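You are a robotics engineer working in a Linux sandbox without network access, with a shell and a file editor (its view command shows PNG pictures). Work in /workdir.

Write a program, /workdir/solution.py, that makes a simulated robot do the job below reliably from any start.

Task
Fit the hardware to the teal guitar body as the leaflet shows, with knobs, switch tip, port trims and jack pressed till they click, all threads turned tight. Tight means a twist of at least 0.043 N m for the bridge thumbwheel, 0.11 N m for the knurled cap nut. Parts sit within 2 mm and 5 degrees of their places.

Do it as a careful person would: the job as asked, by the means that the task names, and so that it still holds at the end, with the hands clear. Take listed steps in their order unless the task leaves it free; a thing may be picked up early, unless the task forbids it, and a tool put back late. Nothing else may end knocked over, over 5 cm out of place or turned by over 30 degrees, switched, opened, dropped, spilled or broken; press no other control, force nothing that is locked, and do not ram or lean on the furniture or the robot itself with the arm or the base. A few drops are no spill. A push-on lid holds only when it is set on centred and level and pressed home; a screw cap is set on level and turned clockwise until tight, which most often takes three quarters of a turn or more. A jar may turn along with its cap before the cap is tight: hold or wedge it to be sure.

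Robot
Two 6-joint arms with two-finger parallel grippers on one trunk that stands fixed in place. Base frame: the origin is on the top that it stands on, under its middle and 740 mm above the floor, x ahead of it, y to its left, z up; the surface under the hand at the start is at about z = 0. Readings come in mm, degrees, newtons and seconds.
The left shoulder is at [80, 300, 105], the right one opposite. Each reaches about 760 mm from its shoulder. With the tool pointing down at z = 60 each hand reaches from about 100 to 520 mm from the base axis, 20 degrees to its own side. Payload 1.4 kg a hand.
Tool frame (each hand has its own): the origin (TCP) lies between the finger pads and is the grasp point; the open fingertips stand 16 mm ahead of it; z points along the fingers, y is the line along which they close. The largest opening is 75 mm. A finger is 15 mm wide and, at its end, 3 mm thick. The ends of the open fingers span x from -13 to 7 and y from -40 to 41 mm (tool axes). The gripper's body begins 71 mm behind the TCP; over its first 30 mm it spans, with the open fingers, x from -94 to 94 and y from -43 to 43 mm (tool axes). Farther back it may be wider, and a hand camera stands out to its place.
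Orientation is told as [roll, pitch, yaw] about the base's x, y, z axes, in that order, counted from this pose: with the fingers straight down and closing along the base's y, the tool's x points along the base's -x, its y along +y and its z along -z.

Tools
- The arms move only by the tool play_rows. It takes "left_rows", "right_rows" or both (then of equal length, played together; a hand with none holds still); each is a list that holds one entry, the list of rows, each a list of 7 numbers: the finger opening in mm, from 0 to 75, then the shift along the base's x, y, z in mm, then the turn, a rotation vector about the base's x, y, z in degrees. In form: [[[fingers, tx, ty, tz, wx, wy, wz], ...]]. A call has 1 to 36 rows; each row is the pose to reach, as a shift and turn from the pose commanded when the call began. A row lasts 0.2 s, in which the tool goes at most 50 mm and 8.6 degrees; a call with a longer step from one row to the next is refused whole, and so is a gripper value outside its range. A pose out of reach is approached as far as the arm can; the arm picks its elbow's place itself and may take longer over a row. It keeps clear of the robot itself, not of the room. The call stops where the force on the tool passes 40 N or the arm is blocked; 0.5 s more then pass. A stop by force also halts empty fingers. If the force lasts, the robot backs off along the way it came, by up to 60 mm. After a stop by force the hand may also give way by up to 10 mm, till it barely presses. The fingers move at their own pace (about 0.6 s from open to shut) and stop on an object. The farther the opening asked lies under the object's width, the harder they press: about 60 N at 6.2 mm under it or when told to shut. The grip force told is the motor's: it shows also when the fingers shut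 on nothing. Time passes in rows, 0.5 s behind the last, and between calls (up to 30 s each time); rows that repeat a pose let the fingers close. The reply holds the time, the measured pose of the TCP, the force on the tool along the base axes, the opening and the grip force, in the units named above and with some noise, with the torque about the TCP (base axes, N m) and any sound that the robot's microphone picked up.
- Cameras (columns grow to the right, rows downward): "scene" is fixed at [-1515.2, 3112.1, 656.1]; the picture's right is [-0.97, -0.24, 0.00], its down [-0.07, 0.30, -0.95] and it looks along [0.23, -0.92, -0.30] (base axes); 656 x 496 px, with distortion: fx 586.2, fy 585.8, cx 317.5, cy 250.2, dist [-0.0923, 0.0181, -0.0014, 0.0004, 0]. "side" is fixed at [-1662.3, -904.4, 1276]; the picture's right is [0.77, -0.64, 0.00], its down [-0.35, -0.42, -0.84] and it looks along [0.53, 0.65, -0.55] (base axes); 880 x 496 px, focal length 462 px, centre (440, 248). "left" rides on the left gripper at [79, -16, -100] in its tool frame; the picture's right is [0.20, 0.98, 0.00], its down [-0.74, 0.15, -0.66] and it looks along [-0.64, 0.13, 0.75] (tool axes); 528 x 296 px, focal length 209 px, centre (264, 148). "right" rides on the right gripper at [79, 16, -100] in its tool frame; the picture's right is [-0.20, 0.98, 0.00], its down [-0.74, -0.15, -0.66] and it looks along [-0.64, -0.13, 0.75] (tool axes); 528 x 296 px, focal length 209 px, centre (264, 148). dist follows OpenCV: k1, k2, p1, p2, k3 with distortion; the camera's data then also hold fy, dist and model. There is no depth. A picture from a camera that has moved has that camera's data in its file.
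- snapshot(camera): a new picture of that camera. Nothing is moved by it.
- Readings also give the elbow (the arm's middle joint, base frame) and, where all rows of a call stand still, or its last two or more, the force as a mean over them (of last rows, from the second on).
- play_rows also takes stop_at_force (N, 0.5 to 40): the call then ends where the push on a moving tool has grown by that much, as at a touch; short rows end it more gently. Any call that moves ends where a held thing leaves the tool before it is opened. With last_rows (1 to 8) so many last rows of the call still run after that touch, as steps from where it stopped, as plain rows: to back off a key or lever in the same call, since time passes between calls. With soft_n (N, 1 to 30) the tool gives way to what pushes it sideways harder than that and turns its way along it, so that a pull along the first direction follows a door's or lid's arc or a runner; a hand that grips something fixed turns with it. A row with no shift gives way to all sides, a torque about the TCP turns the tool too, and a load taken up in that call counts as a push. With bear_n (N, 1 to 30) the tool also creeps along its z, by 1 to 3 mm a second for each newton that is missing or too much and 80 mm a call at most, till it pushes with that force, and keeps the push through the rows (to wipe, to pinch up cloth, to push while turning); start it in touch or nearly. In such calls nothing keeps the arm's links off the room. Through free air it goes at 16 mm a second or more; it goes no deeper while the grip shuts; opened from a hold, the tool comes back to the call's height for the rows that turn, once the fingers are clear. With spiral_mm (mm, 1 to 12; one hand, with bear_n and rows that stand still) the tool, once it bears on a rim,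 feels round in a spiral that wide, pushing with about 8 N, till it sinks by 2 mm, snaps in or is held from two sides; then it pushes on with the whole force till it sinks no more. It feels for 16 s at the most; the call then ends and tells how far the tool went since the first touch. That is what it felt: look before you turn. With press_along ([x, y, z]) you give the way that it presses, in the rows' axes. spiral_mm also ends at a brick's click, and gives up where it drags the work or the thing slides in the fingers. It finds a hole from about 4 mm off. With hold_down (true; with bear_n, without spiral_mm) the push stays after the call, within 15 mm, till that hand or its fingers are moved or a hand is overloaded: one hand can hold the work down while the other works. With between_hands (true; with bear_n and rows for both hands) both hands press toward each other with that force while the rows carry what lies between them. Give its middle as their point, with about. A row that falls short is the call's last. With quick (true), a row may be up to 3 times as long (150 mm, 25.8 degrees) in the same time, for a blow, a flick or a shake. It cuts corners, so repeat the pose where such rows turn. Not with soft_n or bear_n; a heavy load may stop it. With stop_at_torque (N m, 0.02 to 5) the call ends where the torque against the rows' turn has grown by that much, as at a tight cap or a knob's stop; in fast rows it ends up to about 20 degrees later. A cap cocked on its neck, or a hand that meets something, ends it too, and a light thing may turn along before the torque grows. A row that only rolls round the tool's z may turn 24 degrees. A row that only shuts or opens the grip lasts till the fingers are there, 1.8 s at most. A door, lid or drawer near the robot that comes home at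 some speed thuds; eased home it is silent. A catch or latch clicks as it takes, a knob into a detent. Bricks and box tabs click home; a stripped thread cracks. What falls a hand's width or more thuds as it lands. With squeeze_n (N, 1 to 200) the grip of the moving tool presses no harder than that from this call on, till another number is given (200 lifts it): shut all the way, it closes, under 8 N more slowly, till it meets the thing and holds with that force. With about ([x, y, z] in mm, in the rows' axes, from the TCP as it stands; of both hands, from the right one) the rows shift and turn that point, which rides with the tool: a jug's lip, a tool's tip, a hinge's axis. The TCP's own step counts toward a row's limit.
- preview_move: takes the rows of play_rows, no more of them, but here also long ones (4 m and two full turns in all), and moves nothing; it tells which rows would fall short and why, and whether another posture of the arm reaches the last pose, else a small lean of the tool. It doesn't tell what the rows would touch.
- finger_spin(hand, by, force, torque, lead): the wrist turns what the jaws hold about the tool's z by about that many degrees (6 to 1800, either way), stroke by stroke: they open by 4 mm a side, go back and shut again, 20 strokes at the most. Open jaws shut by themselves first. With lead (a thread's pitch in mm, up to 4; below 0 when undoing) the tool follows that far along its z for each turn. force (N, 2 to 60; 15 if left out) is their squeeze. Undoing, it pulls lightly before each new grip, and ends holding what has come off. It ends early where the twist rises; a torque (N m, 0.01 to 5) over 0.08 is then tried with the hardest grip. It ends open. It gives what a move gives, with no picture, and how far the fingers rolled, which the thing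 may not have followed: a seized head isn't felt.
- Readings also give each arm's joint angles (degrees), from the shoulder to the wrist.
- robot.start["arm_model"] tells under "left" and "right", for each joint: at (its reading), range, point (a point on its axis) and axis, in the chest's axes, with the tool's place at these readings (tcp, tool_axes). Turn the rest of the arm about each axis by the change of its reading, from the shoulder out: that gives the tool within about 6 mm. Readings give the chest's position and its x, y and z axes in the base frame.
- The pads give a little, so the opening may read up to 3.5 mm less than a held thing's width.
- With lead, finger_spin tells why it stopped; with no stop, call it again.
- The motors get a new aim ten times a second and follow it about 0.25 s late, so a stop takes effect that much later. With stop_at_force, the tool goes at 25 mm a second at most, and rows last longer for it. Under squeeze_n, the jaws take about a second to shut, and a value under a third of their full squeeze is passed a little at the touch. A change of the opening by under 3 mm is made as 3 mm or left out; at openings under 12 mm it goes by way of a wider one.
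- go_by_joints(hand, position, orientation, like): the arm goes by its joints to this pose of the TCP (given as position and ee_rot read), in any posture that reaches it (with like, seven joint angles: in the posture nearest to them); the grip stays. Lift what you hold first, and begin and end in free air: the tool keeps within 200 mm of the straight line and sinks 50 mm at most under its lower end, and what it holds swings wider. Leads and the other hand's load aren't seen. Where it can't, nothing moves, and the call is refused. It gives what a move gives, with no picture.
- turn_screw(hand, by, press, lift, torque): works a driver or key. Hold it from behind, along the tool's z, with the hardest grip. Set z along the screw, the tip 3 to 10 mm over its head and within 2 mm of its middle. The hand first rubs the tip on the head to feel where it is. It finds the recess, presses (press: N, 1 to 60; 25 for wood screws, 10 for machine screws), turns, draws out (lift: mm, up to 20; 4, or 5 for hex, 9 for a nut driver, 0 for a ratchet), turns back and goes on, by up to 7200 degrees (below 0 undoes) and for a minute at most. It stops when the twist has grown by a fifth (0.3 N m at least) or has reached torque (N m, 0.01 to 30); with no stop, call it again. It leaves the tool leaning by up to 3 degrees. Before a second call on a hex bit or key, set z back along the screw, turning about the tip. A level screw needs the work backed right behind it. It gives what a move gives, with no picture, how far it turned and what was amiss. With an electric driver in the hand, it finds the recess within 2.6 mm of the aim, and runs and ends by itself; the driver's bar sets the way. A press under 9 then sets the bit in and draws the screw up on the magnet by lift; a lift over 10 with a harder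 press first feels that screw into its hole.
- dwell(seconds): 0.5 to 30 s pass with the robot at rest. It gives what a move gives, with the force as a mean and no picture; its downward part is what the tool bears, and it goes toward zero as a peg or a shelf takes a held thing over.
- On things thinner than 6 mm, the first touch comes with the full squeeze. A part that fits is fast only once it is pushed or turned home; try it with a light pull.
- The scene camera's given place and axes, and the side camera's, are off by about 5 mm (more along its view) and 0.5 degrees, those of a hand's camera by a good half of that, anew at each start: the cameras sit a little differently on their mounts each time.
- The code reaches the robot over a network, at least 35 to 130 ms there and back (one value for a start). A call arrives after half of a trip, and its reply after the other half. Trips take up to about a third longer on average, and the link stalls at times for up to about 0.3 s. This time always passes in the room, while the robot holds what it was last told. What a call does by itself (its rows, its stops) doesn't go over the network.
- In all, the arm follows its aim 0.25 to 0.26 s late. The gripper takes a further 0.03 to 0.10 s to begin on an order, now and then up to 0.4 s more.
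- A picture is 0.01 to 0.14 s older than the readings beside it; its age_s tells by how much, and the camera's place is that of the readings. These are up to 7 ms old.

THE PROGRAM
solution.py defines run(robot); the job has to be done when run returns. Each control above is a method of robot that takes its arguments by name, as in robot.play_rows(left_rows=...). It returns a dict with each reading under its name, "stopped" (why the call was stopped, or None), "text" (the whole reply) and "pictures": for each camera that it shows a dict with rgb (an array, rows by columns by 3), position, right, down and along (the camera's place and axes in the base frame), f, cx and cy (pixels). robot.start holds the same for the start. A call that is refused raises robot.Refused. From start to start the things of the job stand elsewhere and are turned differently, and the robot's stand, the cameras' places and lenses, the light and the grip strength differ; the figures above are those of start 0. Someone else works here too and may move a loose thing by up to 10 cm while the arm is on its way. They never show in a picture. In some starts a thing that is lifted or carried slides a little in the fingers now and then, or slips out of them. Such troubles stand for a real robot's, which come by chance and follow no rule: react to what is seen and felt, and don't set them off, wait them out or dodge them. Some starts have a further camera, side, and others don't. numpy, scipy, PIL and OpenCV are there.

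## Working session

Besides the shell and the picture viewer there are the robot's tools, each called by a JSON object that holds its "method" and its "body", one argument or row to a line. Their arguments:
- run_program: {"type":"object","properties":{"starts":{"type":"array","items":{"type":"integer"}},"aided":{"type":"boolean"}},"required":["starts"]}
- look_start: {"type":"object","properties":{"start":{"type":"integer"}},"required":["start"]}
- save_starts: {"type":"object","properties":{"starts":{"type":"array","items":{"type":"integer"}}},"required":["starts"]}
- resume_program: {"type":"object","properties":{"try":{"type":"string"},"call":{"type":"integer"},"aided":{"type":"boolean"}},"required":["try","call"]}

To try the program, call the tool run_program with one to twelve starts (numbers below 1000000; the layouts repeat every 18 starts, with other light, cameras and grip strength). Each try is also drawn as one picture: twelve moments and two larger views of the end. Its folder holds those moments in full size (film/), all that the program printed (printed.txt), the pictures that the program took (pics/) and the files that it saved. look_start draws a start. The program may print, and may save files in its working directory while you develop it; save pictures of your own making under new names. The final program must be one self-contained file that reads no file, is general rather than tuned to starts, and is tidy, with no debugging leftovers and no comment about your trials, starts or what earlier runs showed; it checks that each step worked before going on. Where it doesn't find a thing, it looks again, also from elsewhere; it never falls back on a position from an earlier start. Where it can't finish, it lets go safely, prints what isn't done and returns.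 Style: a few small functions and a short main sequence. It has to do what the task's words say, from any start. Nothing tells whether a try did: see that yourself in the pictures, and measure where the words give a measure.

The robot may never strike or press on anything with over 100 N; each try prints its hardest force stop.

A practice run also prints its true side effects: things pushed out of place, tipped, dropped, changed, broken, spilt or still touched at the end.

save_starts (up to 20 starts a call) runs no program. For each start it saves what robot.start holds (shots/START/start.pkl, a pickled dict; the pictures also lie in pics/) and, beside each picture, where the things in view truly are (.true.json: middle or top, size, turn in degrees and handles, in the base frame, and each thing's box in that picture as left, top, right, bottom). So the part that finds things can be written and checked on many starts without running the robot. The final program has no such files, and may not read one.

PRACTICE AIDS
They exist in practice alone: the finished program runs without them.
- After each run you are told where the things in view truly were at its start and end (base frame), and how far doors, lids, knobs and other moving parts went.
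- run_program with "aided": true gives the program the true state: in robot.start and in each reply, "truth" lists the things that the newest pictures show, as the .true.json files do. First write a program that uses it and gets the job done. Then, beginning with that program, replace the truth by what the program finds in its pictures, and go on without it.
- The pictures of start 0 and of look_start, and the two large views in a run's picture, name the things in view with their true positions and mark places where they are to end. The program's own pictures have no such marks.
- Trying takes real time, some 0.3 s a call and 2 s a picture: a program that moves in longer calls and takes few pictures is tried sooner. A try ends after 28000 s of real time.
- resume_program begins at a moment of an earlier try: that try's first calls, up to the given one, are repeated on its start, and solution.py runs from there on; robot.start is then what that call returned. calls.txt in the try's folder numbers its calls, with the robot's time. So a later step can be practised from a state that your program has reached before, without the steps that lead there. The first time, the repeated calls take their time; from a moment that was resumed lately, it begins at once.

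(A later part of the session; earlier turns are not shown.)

```bash
cd /workdir && cat src/p4*.py src/p5*.py
```

```text
# ------------------------------------------------------------------------------------ calibration

def gravity_torques(joints):
    """Roughly what the arm's own weight puts on each joint, in N m."""
    frames = chain(joints)
    torques = np.zeros((len(frames[0]), 6))
    for link, mass, centre in ((2, 1.5, (140, 0, 50)), (3, 0.9, (0, 0, -50)), (5, 0.7, (-10, 0, -85))):
        place = frames[link][:, :3] @ np.r_[centre, 1]
        for joint in range(link + 1):
            moment = np.cross(place - frames[joint][:, :3, 3], (0, 0, -0.00981 * mass))
            torques[:, joint] += (moment * (frames[joint][:, :3, :3] @ AXES[joint])).sum(1)
    return torques


def bend_causes(joints, ways):
    """What a joint's error goes with: nothing, its load, the load's sign, its last way and its angle."""
    load, angle = gravity_torques(joints), np.radians(joints - (0, 20, 90, 50, 0, 0))
    return np.stack(np.broadcast_arrays(1, load, np.tanh(load / 0.2), ways, np.sin(angle), np.cos(angle) - 1), 1)


class Gauge:
    """Tells where an arm's tool and camera truly are at given joint readings.

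    Six rows of its state weigh the causes of the joints' errors; the last two hold the errors of
    the shoulder's and of the camera's pose.
    """
    USUAL = np.array([[0] * 6, [0, 0.03, 0.07, 0.05, 0, 0], [0, 0.1, 0, 0.1, 0.15, 0],
                      [-0.07, -0.02, 0, 0, -0.04, -0.04], [0] * 6, [0] * 6, [0, 0, 0, 0, -0.4, 0], [0] * 6])
    SPREAD = np.array([[1, 1.5, 2, 3, 2.5, 3.5], [0.01, 0.04, 0.07, 0.1, 0.4, 0.4], [0.01, 0.1, 0.05, 0.12, 0.15, 0.3],
                       [0.04, 0.03, 0.02, 0.02, 0.05, 0.04], [0.3] * 6, [0.3] * 6,
                       [12, 12, 8, 0.3, 0.4, 0.3], [2, 2, 5, 0.3, 0.3, 0.3]])
    NOISE = np.diag(np.repeat([0.3, 0.08], 3) ** 2)

    def __init__(self, shoulder, mount):
        self.shoulder, self.given_mount = shoulder, mount
        self.state, self.doubt = self.USUAL.copy(), np.diag(self.SPREAD.ravel() ** 2)
        self.sightings, self.finger_sightings = [], []

    @property
    def base(self):
        return self.shoulder @ pose(*self.state[6].reshape(2, 3))

    @property
    def mount(self):
        return self.given_mount @ pose(*self.state[7].reshape(2, 3))

    def bends(self, joints, ways):
        return (bend_causes(joints, ways) * self.state[:6]).sum(1)

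    def frames(self, joints, ways=0):
        return self.base @ np.array(chain(joints + self.bends(joints, ways)))

    def joints_for(self, tools, ways=0):
        """The readings at which the tool truly has these poses."""
        true = np.atleast_2d(solve_joints(inv(self.base) @ tools))
        return true - self.bends(true - self.bends(true - self.state[0], ways), ways)

    def cameras(self, joints, ways):
        """The camera's poses at rows of readings, and how they move with the state."""
        frames = self.frames(joints, ways)
        cameras = frames[-1] @ self.mount
        swings = np.einsum('jnab,jb->naj', adjoint(inv(cameras) @ frames[:6])[..., 3:], AXES)
        bends = swings[:, :, None] * bend_causes(joints, ways)[:, None]
        return cameras, np.concatenate([bends.reshape(-1, 6, 36), adjoint(inv(cameras) @ self.base),
                                        np.tile(np.eye(6), (len(cameras), 1, 1))], 2)

    def camera_doubt(self, joints):
        """How far the camera may be from where it is reckoned, as a distance and an angle."""
        slopes = self.cameras(joints, 0)[1]
        squares = ((slopes @ self.doubt) * slopes).sum(-1) + np.diag(self.NOISE)
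        return np.sqrt(squares.reshape(-1, 2, 3).max(-1)).T.squeeze()

    def weight(self, match):
        """The square root of a match's certainty, less what the arm cannot repeat."""
        weight = match.certainty @ inv(np.eye(6) + self.NOISE @ match.certainty)
        values, vectors = np.linalg.eigh((weight + weight.T) / 2)
        return (vectors * np.sqrt(values.clip(0))).T

    def equations(self, sightings):
        """For each sighting: its place, its misses, and their slopes by the gauge and the place."""
        if not sightings:
            return []
        places, *rest = zip(*sightings)
        joints, ways, seen, weights = map(np.array, rest)
        cameras, slopes = self.cameras(joints, ways)
        poses = np.array([place.pose for place in places])
        slopes = np.concatenate([slopes, -adjoint(inv(cameras) @ poses)[..., [0, 1, 2, 5]]], 2)
        return list(zip(places, np.einsum('nab,nb->na', weights, twist(inv(poses @ seen) @ cameras)), weights @ slopes))

    def surprise(self, sighting):
        """How far a sighting is from what was expected, in standard deviations."""
        place, misses, slopes = self.equations([sighting])[0]
        spread = slopes @ block_diag(self.doubt, place.doubt) @ slopes.T + np.eye(6)
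        return np.sqrt(misses @ np.linalg.solve(spread, misses))


class Place:
    """The level pose of something that lies still; pictures refine its position and yaw.

    merit tells how sure it is what lies there.
    """
    SPREAD = np.array([40, 40, 0.15, 20])

    def __init__(self, level):
        self.first, self.state, self.doubt = level, np.zeros(4), np.diag(self.SPREAD ** 2)
        self.merit = 0.5

    @property
    def pose(self):
        return self.first @ flat(*self.state)


def adjust(gauges, rounds=2):
    """Fits the gauges and the places to all sightings. Their doubts are reckoned from the first place."""
    places = list(dict.fromkeys(sighting[0] for gauge in gauges for sighting in gauge.sightings))
    parts = [*gauges, *places]
    columns = dict(zip(parts, np.split(np.arange(48 * len(gauges) + 4 * len(places)),
                                       np.cumsum([part.state.size for part in parts]))))
    prior = np.concatenate([part.SPREAD.ravel() for part in parts]) ** -2
    for _ in range(rounds):
        state = np.concatenate([(gauge.state - gauge.USUAL).ravel() for gauge in gauges] + [p.state for p in places])
        hold, pull = np.diag(prior), prior * state
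        for gauge in gauges:
            equations = [(columns[gauge][42:], weight @ twist(inv(mount) @ gauge.mount), weight)
                         for mount, weight in gauge.finger_sightings]
            equations += [(np.r_[columns[gauge], columns[place]], misses, slopes)
                          for place, misses, slopes in gauge.equations(gauge.sightings)]
            for own, misses, slopes in equations:
                trust = 1 / (1 + misses @ misses / 12)
                hold[np.ix_(own, own)] += trust * slopes.T @ slopes
                pull[own] += trust * slopes.T @ misses
        change = np.linalg.solve(hold, pull)
        for part, own in columns.items():
            part.state = part.state - change[own].reshape(part.state.shape)
    for place in places[:1]:
        hold[columns[place], columns[place]] += 100
    doubt = inv(hold)
    for part, own in columns.items():
        part.doubt = doubt[np.ix_(own, own)]


# ------------------------------------------------------------------------------------ the bench

CORNER, EXTENT = np.array([-300, -1150]), np.array([1250, 2300])
FREE_RADIUS = 440
FIXTURES = [drum(0, 0, 55, [0, 60], None), drum(0, 0, 32, [0, 800], None),
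            *[piece for y in (300, -300) for piece in (block(60, y, 40, 105, 5, [0, 25], None),
                                                       drum(60, y, 55, [0, 165], None))]]


def cells(size):
    """The middles of the bench's cells of this size, as rows along x."""
    return (CORNER + size * (grid(*map(np.arange, EXTENT // size)) + 0.5)).reshape(*EXTENT // size, 2)


def disc(radius):
    return cv2.getStructuringElement(cv2.MORPH_ELLIPSE, (2 * radius + 1,) * 2)


class Terrain:
    """The heights of everything on the bench, with three widths of margin around it."""
    NARROW, WIDE, VERY_WIDE = range(3)

    def __init__(self, walls, solids):
        heights = np.kron(walls, np.ones((5, 5), np.float32))
        for points in sorted(solids, key=lambda points: points[:, 2].max()):
            paint(heights, (points[:, 1::-1] - CORNER[::-1]) / 2, float(points[:, 2].max()))
        heights = np.maximum(heights, np.kron(walls, np.ones((5, 5), np.float32)))
        self.maps = [cv2.dilate(heights, disc(radius)) for radius in (1, 4, 20)]

    def clearance(self, points, margin):
        """How high the lowest of each set of points is above what lies under it."""
        index = np.clip((points[..., :2] - CORNER) // 2, 0, EXTENT // 2 - 1).astype(int)
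        return (points[..., 2] - self.maps[margin][index[..., 0], index[..., 1]]).min(-1)


@dataclass(eq=False)
class Thing:
    """Something on the bench. Things that ride on one another share a place; loose parts have a rest."""
    kind: Kind
    place: Place
    offset: np.ndarray
    rest: Rest = None
    shape: list = None

    @property
    def pose(self):
        return self.place.pose @ self.offset


def model_of(things):
    things = sorted(things, key=lambda thing: thing.kind is BODY or -thing.pose[2, 3] - thing.kind.height)
    return [(thing.shape or thing.kind.shape, thing.pose) for thing in things]


def things_at(rest, level):
    """The thing that rests at a level pose, and what it carries."""
    place = Place(level)
    riders = [Thing(kind, place, offset, UPRIGHTS[kind]) for kind, offset in PEGS if rest.kind is BOARD]
    return [Thing(rest.kind, place, rest.pose, rest), *riders]


def match_model(view, model, frame, doubt, reach=10):
    """Finds a model near where it is expected, given the doubt about the camera's pose."""
    distance, angle = 3 * doubt
    start = slide(view, model, frame[:3, 3], int(min(reach + view.f * np.radians(angle), 36)))
    lever = distance + np.radians(angle) * norm(frame[:3, 3] - view.camera[:3, 3])
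    spread = 10 + lever, 10 + lever, 1 + lever, 0.3 + angle, 0.3 + angle, 3 + angle
    return fit(view, model, frame, spread, (10, 7, 5, 3, 2, 1.5) if angle > 1.5 else (4, 3, 2, 1.5, 1.5), start)


def seek_body(view, doubt):
    """Finds the guitar body anywhere in a picture, by its openings; gives its pose and the match."""
    teal = view.teal() & (view.hidden == 0)
    if teal.sum() < 1500:
        return np.eye(4), Match(np.eye(4))
    middle = view.on_level(np.median(np.argwhere(teal), 0)[::-1], BODY_TOP)
    pixels = view.project(middle + raised_to(grid(*[np.arange(-360, 361, 4)] * 2), 0))
    image = np.where(view.shows(pixels), view.at(teal, pixels) * 2 - 1, 0).astype(np.float32).reshape(181, 181)
    trials = []
    for yaw in range(0, 360, 6):
        pattern = np.zeros((101, 101), np.float32)
        for piece in BODY.shape[::-1]:
            if piece.tone is None or not piece.solid:
                paint(pattern, carry(flat(yaw=yaw), piece.points)[:, 1::-1] / 4 + 50.5, 0.3 if piece.solid else -1)
        _, score, _, at = cv2.minMaxLoc(cv2.matchTemplate(image, pattern, cv2.TM_CCORR))
        trials.append((score, flat(*middle + (4 * at[1] - 160, 4 * at[0] - 160, 0), yaw)))
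    doubt = np.maximum(doubt, (1, 0.6))
    return max(((T, match_model(view, [(BODY.shape, T)], T, doubt)) for _, T in sorted(trials, key=lambda t: -t[0])[:3]),
               key=lambda found: found[1].support * min(found[1].count, 300))


def blobs(bare, view, known):
    """The outlines of the whole, unexplained patches on the bench top."""
    odd = cv2.morphologyEx((~bare).astype(np.uint8) & ~view.shadow(known, 2), cv2.MORPH_CLOSE, disc(1))
    for outline in cv2.findContours(odd & ~view.hidden, cv2.RETR_EXTERNAL, cv2.CHAIN_APPROX_NONE)[0]:
        pixels = outline[:, 0] + 0.5
        if cv2.contourArea(outline) > 25 and view.shows(pixels[:, None] + grid((-1, 1), (-1, 1)), 1).all():
            yield hull_of((pixels[:, None] + grid((-0.2, 0.2), (-0.2, 0.2))).reshape(-1, 2))


def middle_of(hull):
    moments = cv2.moments(hull)
    return np.array([moments['m10'], moments['m01']]) / moments['m00']


def cover_with(view, hull, rest):
    """Lays a resting thing over a patch in all its turns; gives the overlaps and level poses, best first."""
    points = np.vstack([carry(thing.offset, thing.kind.points) for thing in things_at(rest, np.eye(4))])
    z, area, trials = points[:, 2].max() / 2, cv2.contourArea(hull), []
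    middle = view.on_level(middle_of(hull), z)
    for yaw in np.arange(0, 360 / rest.turns, 5) if rest.turns < ROUND else [0]:
        level = flat(*middle[:2], 0, yaw)
        for _ in range(2):
            outline = hull_of(view.project(carry(level, points)))
            if not 0.4 < cv2.contourArea(outline) / area < 2.5:
                break
            level = pose(middle - view.on_level(middle_of(outline), z)) @ level
        else:
            common = cv2.intersectConvexConvex(outline, hull)[0]
            trials.append((common / (area + cv2.contourArea(outline) - common), level))
    return sorted(trials, key=lambda trial: -trial[0])


def identify(view, hull, rests):
    """The things that a patch shows, or none."""
    best, found = 0.3, []
    if norm(view.on_level(middle_of(hull), 10) - view.camera[:3, 3]) > 520:
        return found
    patch = np.zeros_like(view.hidden)
    paint(patch, hull, 1)
    colour, glare = view.colour[patch > 0].mean(0), (view.rgb[patch > 0, 1] > 235).mean()
    for rest in rests:
        likeness = np.exp(-0.5 * norm((colour - COLOURS[rest.kind]) / (0.6, 0.2, 0.22 + glare)) ** 4)
        for overlap, level in cover_with(view, hull, rest)[:1] if likeness > best else []:
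            for turn in (0, 180)[:(overlap > 0.5) * (1 + (rest.turns == 1))]:
                things = things_at(rest, level @ flat(yaw=turn))
                model = model_of(things)
                start = slide(view, model, level[:3, 3], 2 + int(np.sqrt(cv2.contourArea(hull)) * (1 - overlap)))
                match = fit(view, model, level, (9, 9, 0.01, 0.01, 0.01, 6), (4, 3, 2, 1.5), start)
                note('cand', rest.kind.name, rest.turns, level[:2, 3], overlap, match.support, match.count, likeness, colour)  # dev
                if likeness * overlap * match.support > best:
                    best, found = likeness * overlap * match.support, things_at(rest, match.move @ things[0].place.pose)
                    found[0].place.merit = best
    return found


class Scene:
    """What is known of the bench: the things on it, and where its top is bare."""

    def __init__(self, gauges):
        self.gauges, self.things = gauges, []
        self.bare = np.zeros(EXTENT // 10, bool)

    def find(self, kind):
        return [thing for thing in self.things if thing.kind is kind]

    def lacking(self, kind):
        return len(self.find(kind)) < STOCK.get(kind, sum(rider is kind for rider, _ in PEGS))

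    def group(self, place):
        return [thing for thing in self.things if thing.place is place]

    def without(self, view, place):
        """A view that leaves out all but what is at a place."""
        return view.behind(model_of(thing for thing in self.things if thing.place is not place))

    def sight(self, arm, view, place, level, match):
        """Takes in that a picture shows a place at match.move @ level; a place that has moved is renewed."""
        level = match.move @ level
        sighting = arm.joints, arm.ways, inv(level) @ view.camera, arm.gauge.weight(match)
        surprise = arm.gauge.surprise((place, *sighting))
        note('sight', self.group(place)[-1].kind.name, match.support, match.count, surprise, step_to(place.pose, level))  # dev
        if surprise > 6:
            group, place = self.group(place), Place(flat(*level[:2, 3], place.first[2, 3], yaw_of(level)))
            for thing in group:
                thing.place = place
        arm.gauge.sightings.append((place, *sighting))
        return place

    def recognise(self, arm, view):
        """Finds the known things in a picture and refines the gauges by them; gives the places seen."""
        doubt, seen = arm.gauge.camera_doubt(arm.joints), []
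        for place in dict.fromkeys(thing.place for thing in self.things):
            model, own = model_of(self.group(place)), self.without(view, place)
            large = model[-1][0] is BODY.shape
            if norm(place.pose[:3, 3] - view.camera[:3, 3]) > (650 if large else 480):
                continue
            if len(own.edges(model)[0]) >= (150 if large else 20):
                match = match_model(own, model, place.pose, doubt)
                if match.support > 0.45 and match.count >= (150 if large else 20):
                    seen.append(self.sight(arm, view, place, place.pose, match))
                else:  # dev
                    note('unmatched', self.group(place)[-1].kind.name, match.support, match.count)  # dev
        if not any(body.place in seen for body in self.find(BODY)):
            level, match = seek_body(view, doubt)
            if match.support > 0.55 and match.count > 220:
                self.things += [] if self.find(BODY) else [Thing(BODY, Place(level), np.eye(4))]
                seen.append(self.sight(arm, view, self.find(BODY)[0].place, level, match))
        adjust(self.gauges)
        view.camera = arm.camera
        return seen

    def discover(self, arm, view, seen):
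        """Forgets the things that are gone from a picture, and takes in those that are new in it."""
        doubt, bare = arm.gauge.camera_doubt(arm.joints), view.bare()
        if doubt[1] > 0.7:
            return
        for thing in [thing for thing in self.things if thing.rest and thing.place not in seen]:
            covered = view.shadow(model_of([thing]), 0) & ~view.hidden > 0
            if covered.sum() > 60 and bare[covered].mean() > 0.8:
                note('gone', thing.kind.name, thing.pose[:2, 3])  # dev
                self.things.remove(thing)
        known = model_of(thing for thing in self.things if thing.place in seen or thing.kind is BODY)
        rests = [rest for rest in RESTS if rest.kind in STOCK or self.find(BOARD) and self.lacking(rest.kind)]
        for things in filter(None, (identify(view, hull, rests) for hull in blobs(bare, view, known))):
            place = things[0].place
            match = match_model(view, model_of(things), place.pose, doubt, 1)
            rivals = [thing for thing in self.things if thing.rest and thing.place not in seen
                      and norm(thing.place.pose[:2, 3] - place.pose[:2, 3]) < 30]
            for rival in rivals:
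                rival.place.merit *= 0.9
            if match.support > 0.4 and all(rival.place.merit < place.merit for rival in rivals):
                note('new', things[0].kind.name, place.pose[:2, 3], yaw_of(place.pose), place.merit)  # dev
                self.things = [thing for thing in self.things if thing not in rivals] + things
                seen.append(self.sight(arm, view, place, place.pose, match))
        adjust(self.gauges, 1)
        points = raised_to(cells(10), 0)
        pixels = view.project(points)
        bare = cv2.erode(bare | view.shadow(model_of(self.things), 3), disc(1))
        self.bare |= view.shows(pixels) & (view.at(bare, pixels) > 0) & (view.depth(points) > 50) & (view.depth(points) < 650)

    def islands(self):
        """The patches that were never seen bare, short of those too large for a part."""
        _, labels, sizes, _ = cv2.connectedComponentsWithStats(cv2.morphologyEx(
            (~self.bare).astype(np.uint8), cv2.MORPH_OPEN, np.ones((2, 2))), connectivity=4)
        return [cells(10)[labels == k] for k in range(1, len(sizes)) if max(sizes[k, 2:4]) < 34]

    def terrain(self, others=()):
        """Where the top was never seen bare, beyond the arms' free ground, something tall is assumed."""
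        near = np.min([norm(cells(10) - shoulder[:2, 3]) for shoulder in SHOULDERS.values()], 0) < FREE_RADIUS
        unknown = cv2.medianBlur((~self.bare & ~near).astype(np.uint8), 5)
        walls = unknown * np.minimum(90 + 20 * cv2.distanceTransform(unknown, cv2.DIST_L2, 3), 300)
        solids = [carry(T, piece.points) for shape, T in [(FIXTURES, np.eye(4)), *model_of(self.things)]
                  for piece in shape if piece.solid]
        return Terrain(walls, [*solids, *others])
```

```bash
cd /workdir && cat src/p6*.py src/p7*.py
```

```text
# ------------------------------------------------------------------------------------ the arms

def read_pose(reply, name):
    T = flat(*reply[name + '_position'])
    T[:3, :3] = Rotation.from_euler('xyz', reply[name + '_ee_rot'], degrees=True).as_matrix()
    return T @ DOWN


def camera_pose(picture):
    T = flat(*picture['position'])
    T[:3, :3] = Rotation.from_matrix(np.array([picture[axis] for axis in ('right', 'down', 'along')]).T).as_matrix()
    return T


@dataclass
class Load:
    """A part in the hand; hold is its pose in the tool's frame."""
    kind: Kind
    hold: np.ndarray
    width: float


class Arm:
    """One arm. All poses that it takes and gives are true ones, as far as the gauge and the last look tell."""

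    def __init__(self, robot, name):
        self.robot, self.name, self.side = robot, name, 1 if name == 'left' else -1
        mount = inv(read_pose(robot.start, name)) @ camera_pose(robot.start['pictures'][name])
        self.gauge = Gauge(SHOULDERS[name], mount)
        self.joints, self.ways, self.correction = np.zeros(6), np.zeros(6), np.eye(4)
        self.opening, self.load, self.cast = 75, None, np.array([4.75, 0, 0])
        self.take(robot.start)

    def take(self, reply):
        self.reading, self.gap = read_pose(reply, self.name), reply[self.name + '_finger_gap']
        self.force, self.moment = np.array(reply[self.name + '_ft_force']), np.array(reply[self.name + '_moment'])
        self.heard = str(reply.get('heard') or '')
        self.went_by(solve_joints(inv(self.gauge.shoulder) @ self.reading))

    def went_by(self, joints):
        """Follows which side of its play each joint is on."""
        self.ways, self.joints = np.clip(self.ways + (joints - self.joints) / 0.12, -1, 1), joints

    @property
    def tool(self):
        return self.correction @ self.gauge.frames(self.joints, self.ways)[-1, 0]

    @property
    def camera(self):
        return self.tool @ self.gauge.mount

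    @property
    def part(self):
        return self.tool @ self.load.hold

    def view(self):
        """A new picture, with the hand itself left out."""
        view = View(self.robot.snapshot(camera=self.name)['pictures'][self.name], self.camera)
        if len(self.gauge.finger_sightings) < 8 and not self.load:
            self.see_fingers(view)
        view = view.behind([(hand_shape(self.gap), self.tool)], 2 if self.gauge.finger_sightings else 8)
        self.cast = view.balance(self.cast)
        return view

    def see_fingers(self, view):
        """Learns how the camera sits on the hand."""
        model = [(hand_shape(self.gap), self.tool)]
        match = fit(view, model, view.camera, (3, 3, 5, 0.3, 0.3, 0.3), (9, 6, 4, 3, 2, 1.5))
        note('fingers', match.support, match.count, twist(inv(view.camera) @ match.move @ view.camera))  # dev
        if match.support > 0.5:
            self.gauge.finger_sightings.append((inv(match.move @ self.tool) @ view.camera, self.gauge.weight(match)))
            adjust([self.gauge], 3)
            view.camera = self.camera

    def play(self, steps, **options):
        """Plays shifts and turns from where the tool is; gives the reply."""
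        rows = [[float(self.opening), *map(float, step)] for step in steps]
        try:
            reply = self.robot.play_rows(**{self.name + '_rows': [rows]}, **options)
        except self.robot.Refused as refusal:
            raise Trouble(f'a move was refused: {refusal}') from refusal
        self.take(reply)
        return reply

    def steps_by(self, path):
        return [step_to(self.reading, T) for T in self.gauge.shoulder @ chain(path)[-1]]

    def joints_for(self, tools):
        """The readings at which the tool will have these poses when it comes straight from here."""
        tools = inv(self.correction) @ tools
        ways = np.clip(self.ways + (self.gauge.joints_for(tools, self.ways) - self.joints) / 0.12, -1, 1)
        return self.gauge.joints_for(tools, ways)

    def reach(self, tool, pace=12, **options):
        """Goes straight to a pose, by pace mm a row; gives the reply."""
        joints = self.joints_for(tool)
        if room_in(joints)[0] < -1.5:
            raise Trouble('a pose is out of reach')
        step = self.steps_by(joints)[0]
        count = int(min(max(norm(step[:3]) / pace, norm(step[3:]) / 5), 34)) + 1
        return self.play([step * min(k / count, 1) for k in range(1, count + 2)], **options)

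    def rise(self, height):
        """Moves the command straight up or down, also while the tool presses on something."""
        self.check(self.reach(flat(z=height) @ self.tool, 6))

    def push(self, distance, give):
        """Lowers the tool by distance, or until it lags its command by give; gives the lag."""
        end, lag = self.tool[2, 3] - distance, 0
        while (step := min(self.tool[2, 3] - end + 0.4, give - lag)) > 0.9:
            lag += step - self.tool[2, 3]
            self.rise(-step)
            lag += self.tool[2, 3]
            note('push', step, 'left', self.tool[2, 3] - end, 'lag', lag, self.force, self.heard)  # dev
        return lag

    def settle(self, tool, tolerance=0.5, tries=5):
        """Goes to a pose and corrects till it is there."""
        for _ in range(tries):
            miss = step_to(self.tool, tool)
            size = norm(miss * (1, 1, 0.6, 0.8, 0.8, 0.8))
            if size < tolerance:
                break
            self.check(self.reach(stepped(self.tool, miss * (1 if size > 2 else 0.7))))

    def grip(self, opening, **options):
        self.opening = opening
        return self.play([np.zeros(6)], **options)

    def check(self, reply):
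        if reply['stopped']:
            raise Trouble(f"the {self.name} arm was stopped: {reply['stopped']}")

    def above(self, joints, height):
        """The posture higher up: straight up where the arm can, else by its shoulder."""
        joints = np.ravel(joints)
        tool = self.gauge.frames(joints)[-1, 0]
        straight = self.gauge.joints_for(flat(z=height) @ tool)[0]
        lift = np.degrees(height / norm(tool[:2, 3] - self.gauge.shoulder[:2, 3]))
        return straight if room_in(straight) > 2 else joints - (0, lift, 0, 0, 0, 0)

    def clearances(self, terrain, joints, gap, margin=Terrain.NARROW, loaded=True):
        """How far the fingers with their load, and the rest of the arm, are above the terrain in each posture."""
        frames = self.gauge.frames(joints)
        fingers = finger_points(gap)
        if self.load and loaded:
            fingers = np.vstack([fingers, carry(self.load.hold, self.load.kind.points[::3])])
        links = np.concatenate([carry(frames[2], np.linspace(0, (245, 0, 60), 7)), carry(frames[4], [(0, 0, 0)])], 1)
        return (terrain.clearance(carry(frames[-1], fingers), margin),
                np.minimum(terrain.clearance(carry(frames[-1], palm_points(-16 * self.side)), Terrain.WIDE),
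                           terrain.clearance(links, Terrain.VERY_WIDE) - 40))

    def path_to(self, terrain, goal, margin=25):
        """A way by the joints that keeps above the terrain, arching no higher than it has to."""
        along = np.linspace(0, 1, 80)[:, None]
        for lift in (0, 5, 10, 16, 24, 35, 50):
            share = along if lift == 0 else along ** 2 * (3 - 2 * along)
            path = self.joints + share * (goal - self.joints)
            path[:, 1:2] -= lift * np.minimum(1.2 * np.sin(np.pi * along), 1)
            clear = np.minimum(*self.clearances(terrain, path, max(self.gap, self.opening), Terrain.WIDE))
            needed = np.minimum(margin, np.minimum(clear[0] + 150 * along, clear[-1] + 150 * (1 - along)) - 4)[:, 0]
            if (clear >= needed).all() and room_in(path[1:]).min() > -2:
                return path
        raise Trouble('no free way was found')

    def follow(self, path, far=True):
        """Moves along rows of joint angles."""
        tools = chain(path)[-1]
        steps = twist(inv(tools[:-1]) @ tools[1:])
        rows = np.r_[0, np.cumsum(np.maximum(norm(steps[:, :3]) / 36, norm(steps[:, 3:]) / 6.8) + 1e-6)]
        count = int(rows[-1]) + 3
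        at = np.interp(np.arange(1, count + 1), [0, 2, count - 2, count], [0, 1, rows[-1] - 1, rows[-1]]
                       if count > 4 else np.array([0, 2, count - 2, count]) * rows[-1] / count)
        path = np.array([np.interp(at, rows, column) for column in path.T]).T
        self.correction = np.eye(4) if far else self.correction
        for part in np.array_split(path, count // 23 + 1):
            steps = self.steps_by(part)
            for joints in part[:-1]:
                self.went_by(joints)
            self.check(self.play(steps + steps[-1:]))

    def outlines(self):
        """The arm as solids that the other one has to keep off."""
        frames = self.gauge.frames(self.joints)[:, 0]
        box = grid(*[(-45, 45)] * 3)
        return [carry(frames[-1], np.vstack([palm_points(0), finger_points(75)])),
                *[np.vstack([a[:3, 3] + box, b[:3, 3] + box]) for a, b in zip(frames[1:4], frames[2:5])]]


# ------------------------------------------------------------------------------------ looking around

SURVEY_CELLS = raised_to(grid(np.arange(40, 720, 25), np.arange(-1000, 1001, 25)), 10)


def near(T, radius):
    return ramp(norm(SURVEY_CELLS[:, :2] - T[:2, 3]), radius + 25, radius - 25)


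def outlooks(arm, count=900):
    """Tool poses from which to look around, how well each shows each cell of the bench, and how fresh it is."""
    random, tools, covers = np.random.default_rng(0), [], []
    view = View(arm.robot.start['pictures'][arm.name], arm.gauge.mount).behind([(hand_shape(12), np.eye(4))], 14)
    while len(tools) < count:
        swing, radius, z, turn, tilt, bank = random.uniform((-70, 200, 120, -100, -35, -25), (100, 520, 260, 100, 30, 25))
        base = arm.gauge.shoulder @ flat(yaw=swing * arm.side)
        tool = aimed((*carry(base, (radius, 0, 0))[:2], z), swing * arm.side + turn, tilt, bank)
        if room_in(solve_joints(inv(arm.gauge.shoulder) @ tool)) > 8:
            view.camera = tool @ arm.gauge.mount
            rays = SURVEY_CELLS - view.camera[:3, 3]
            shown = view.shows(view.project(SURVEY_CELLS), 22) & (view.depth(SURVEY_CELLS) > 50)
            tools.append(tool)
            covers.append(shown * ramp(norm(rays), 540, 260) * ramp(-rays[:, 2] / norm(rays), 0.3, 0.6))
    return np.array(tools), np.array(covers, np.float32), np.ones(count)


class Cell:
    """Both arms and what they know of the bench. One arm works at a time, the other is parked."""

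    def __init__(self, robot):
        self.arms = [Arm(robot, name) for name in SHOULDERS]
        self.scene = Scene([arm.gauge for arm in self.arms])
        self.outlooks = {arm: outlooks(arm) for arm in self.arms}
        self.unseen, self.parked, self.fitted = np.ones(len(SURVEY_CELLS)), set(), {}

    @property
    def body(self):
        return self.scene.find(BODY)[0]

    def terrain(self, arm):
        """What an arm has to keep clear of, with the other one where it is parked."""
        return self.scene.terrain([solid for other in self.parked - {arm} for solid in other.outlines()])

    def park(self, arm):
        if arm not in self.parked:
            arm.follow(arm.path_to(self.terrain(arm), np.array([100 * arm.side, 0, 90, 70, 0, 0])))
            self.parked.add(arm)

    def travel(self, arm, joints):
        for other in self.arms:
            if other is not arm:
                self.park(other)
        self.parked.discard(arm)
        arm.follow(arm.path_to(self.terrain(arm), joints))

    def look(self, arm):
        """Takes a picture and learns all that it shows; gives the view and the places seen."""
        arm.correction = np.eye(4)
        view = arm.view()
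        around = view.behind([(arm.load.kind.shape, arm.part)], 5) if arm.load else view
        seen = self.scene.recognise(arm, around)
        self.scene.discover(arm, around, seen)
        view.camera = arm.camera
        note('look', arm.name, arm.joints, arm.gauge.camera_doubt(arm.joints), len(seen))  # dev
        dump(self, arm, view)  # dev
        return view, seen

    def look_out(self, arm, worth, least=0):
        """Looks from an outlook that is near and worth much, and more than least; gives the view."""
        tools, covers, fresh = self.outlooks[arm]
        joints, worth = arm.gauge.joints_for(tools), worth * fresh
        order = np.argsort(-worth * np.sqrt(arm.gauge.camera_doubt(joints)[1]) / (200 + norm(joints - arm.joints)))[:200]
        clear = np.minimum(*arm.clearances(self.terrain(arm), joints[order], 75, Terrain.WIDE))
        for best in order[(clear > 55) & (room_in(joints[order]) > 3) & (worth[order] > least)][:5]:
            fresh[best] *= 0.2
            try:
                arm.opening = arm.opening if arm.load else 75 if len(arm.gauge.finger_sightings) < 4 else 12
                self.travel(arm, joints[best])
            except Trouble:
                continue
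            view, _ = self.look(arm)
            self.unseen *= 1 - 0.95 * covers[best]
            return view
        return None

    def look_at(self, arm, wanted, least=0):
        return self.look_out(arm, self.outlooks[arm][1] @ wanted, least)

    def find_body(self):
        teal = np.zeros(len(SURVEY_CELLS))
        for arm in [self.arms[k // 3 % 2] for k in range(18)]:
            view = self.look_at(arm, (self.unseen + 0.1) * (SURVEY_CELLS[:, 0] > 150) + 20 * teal)
            if self.scene.find(BODY):
                return arm
            if view:
                pixels = view.project(SURVEY_CELLS)
                teal = np.where(view.shows(pixels), view.at(view.teal(), pixels), teal)
        raise Trouble('the guitar body was not found')

    def sweep(self, arm, wanted, least, done=lambda: False):
        """Looks over those of the wanted cells that were not seen lately."""
        for _ in range(14):
            if done() or not self.look_at(arm, self.unseen * wanted, least):
                break

    def study_islands(self, done):
        """Looks at each unexplained patch so that all of it is in the picture."""
        tried = np.zeros((0, 2))
        while not done() and len(tried) < 16:
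            choices = []
            for island in self.scene.islands():
                tries = (norm(tried - island.mean(0)) < 50).sum()
                wanted = norm(SURVEY_CELLS[:, None, :2] - island).min(1) < 20
                for arm in self.arms if tries < 3 and wanted.any() else []:
                    worth = self.outlooks[arm][1][:, wanted].min(1)
                    urge = worth.max() * min(len(island), 12) * 0.3 ** tries * (1 if arm in self.parked else 2)
                    choices.append((urge, arm, worth, island.mean(0)))
            if not choices:
                break
            _, arm, worth, middle = max(choices, key=lambda choice: choice[0])
            note('island', middle, worth.max())  # dev
            tried = np.vstack([tried, middle])
            self.look_out(arm, worth ** 2)

    def survey(self):
        """Finds the body, gauges each arm by it, and looks the bench over."""
        first = self.find_body()
        self.unseen[:] = 1
        for arm in sorted(self.arms, key=lambda arm: arm is not first):
            for _ in range(10):
                if sum(sighting[0] is self.body.place for sighting in arm.gauge.sightings) < 5:
                    self.look_at(arm, near(self.body.pose, 130))
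            self.sweep(arm, near(self.body.pose, 680) * (0.2 + 0.8 * (SURVEY_CELLS[:, 1] * arm.side > 0)), 5)
        self.study_islands(lambda: not any(map(self.scene.lacking, STOCK)))
```

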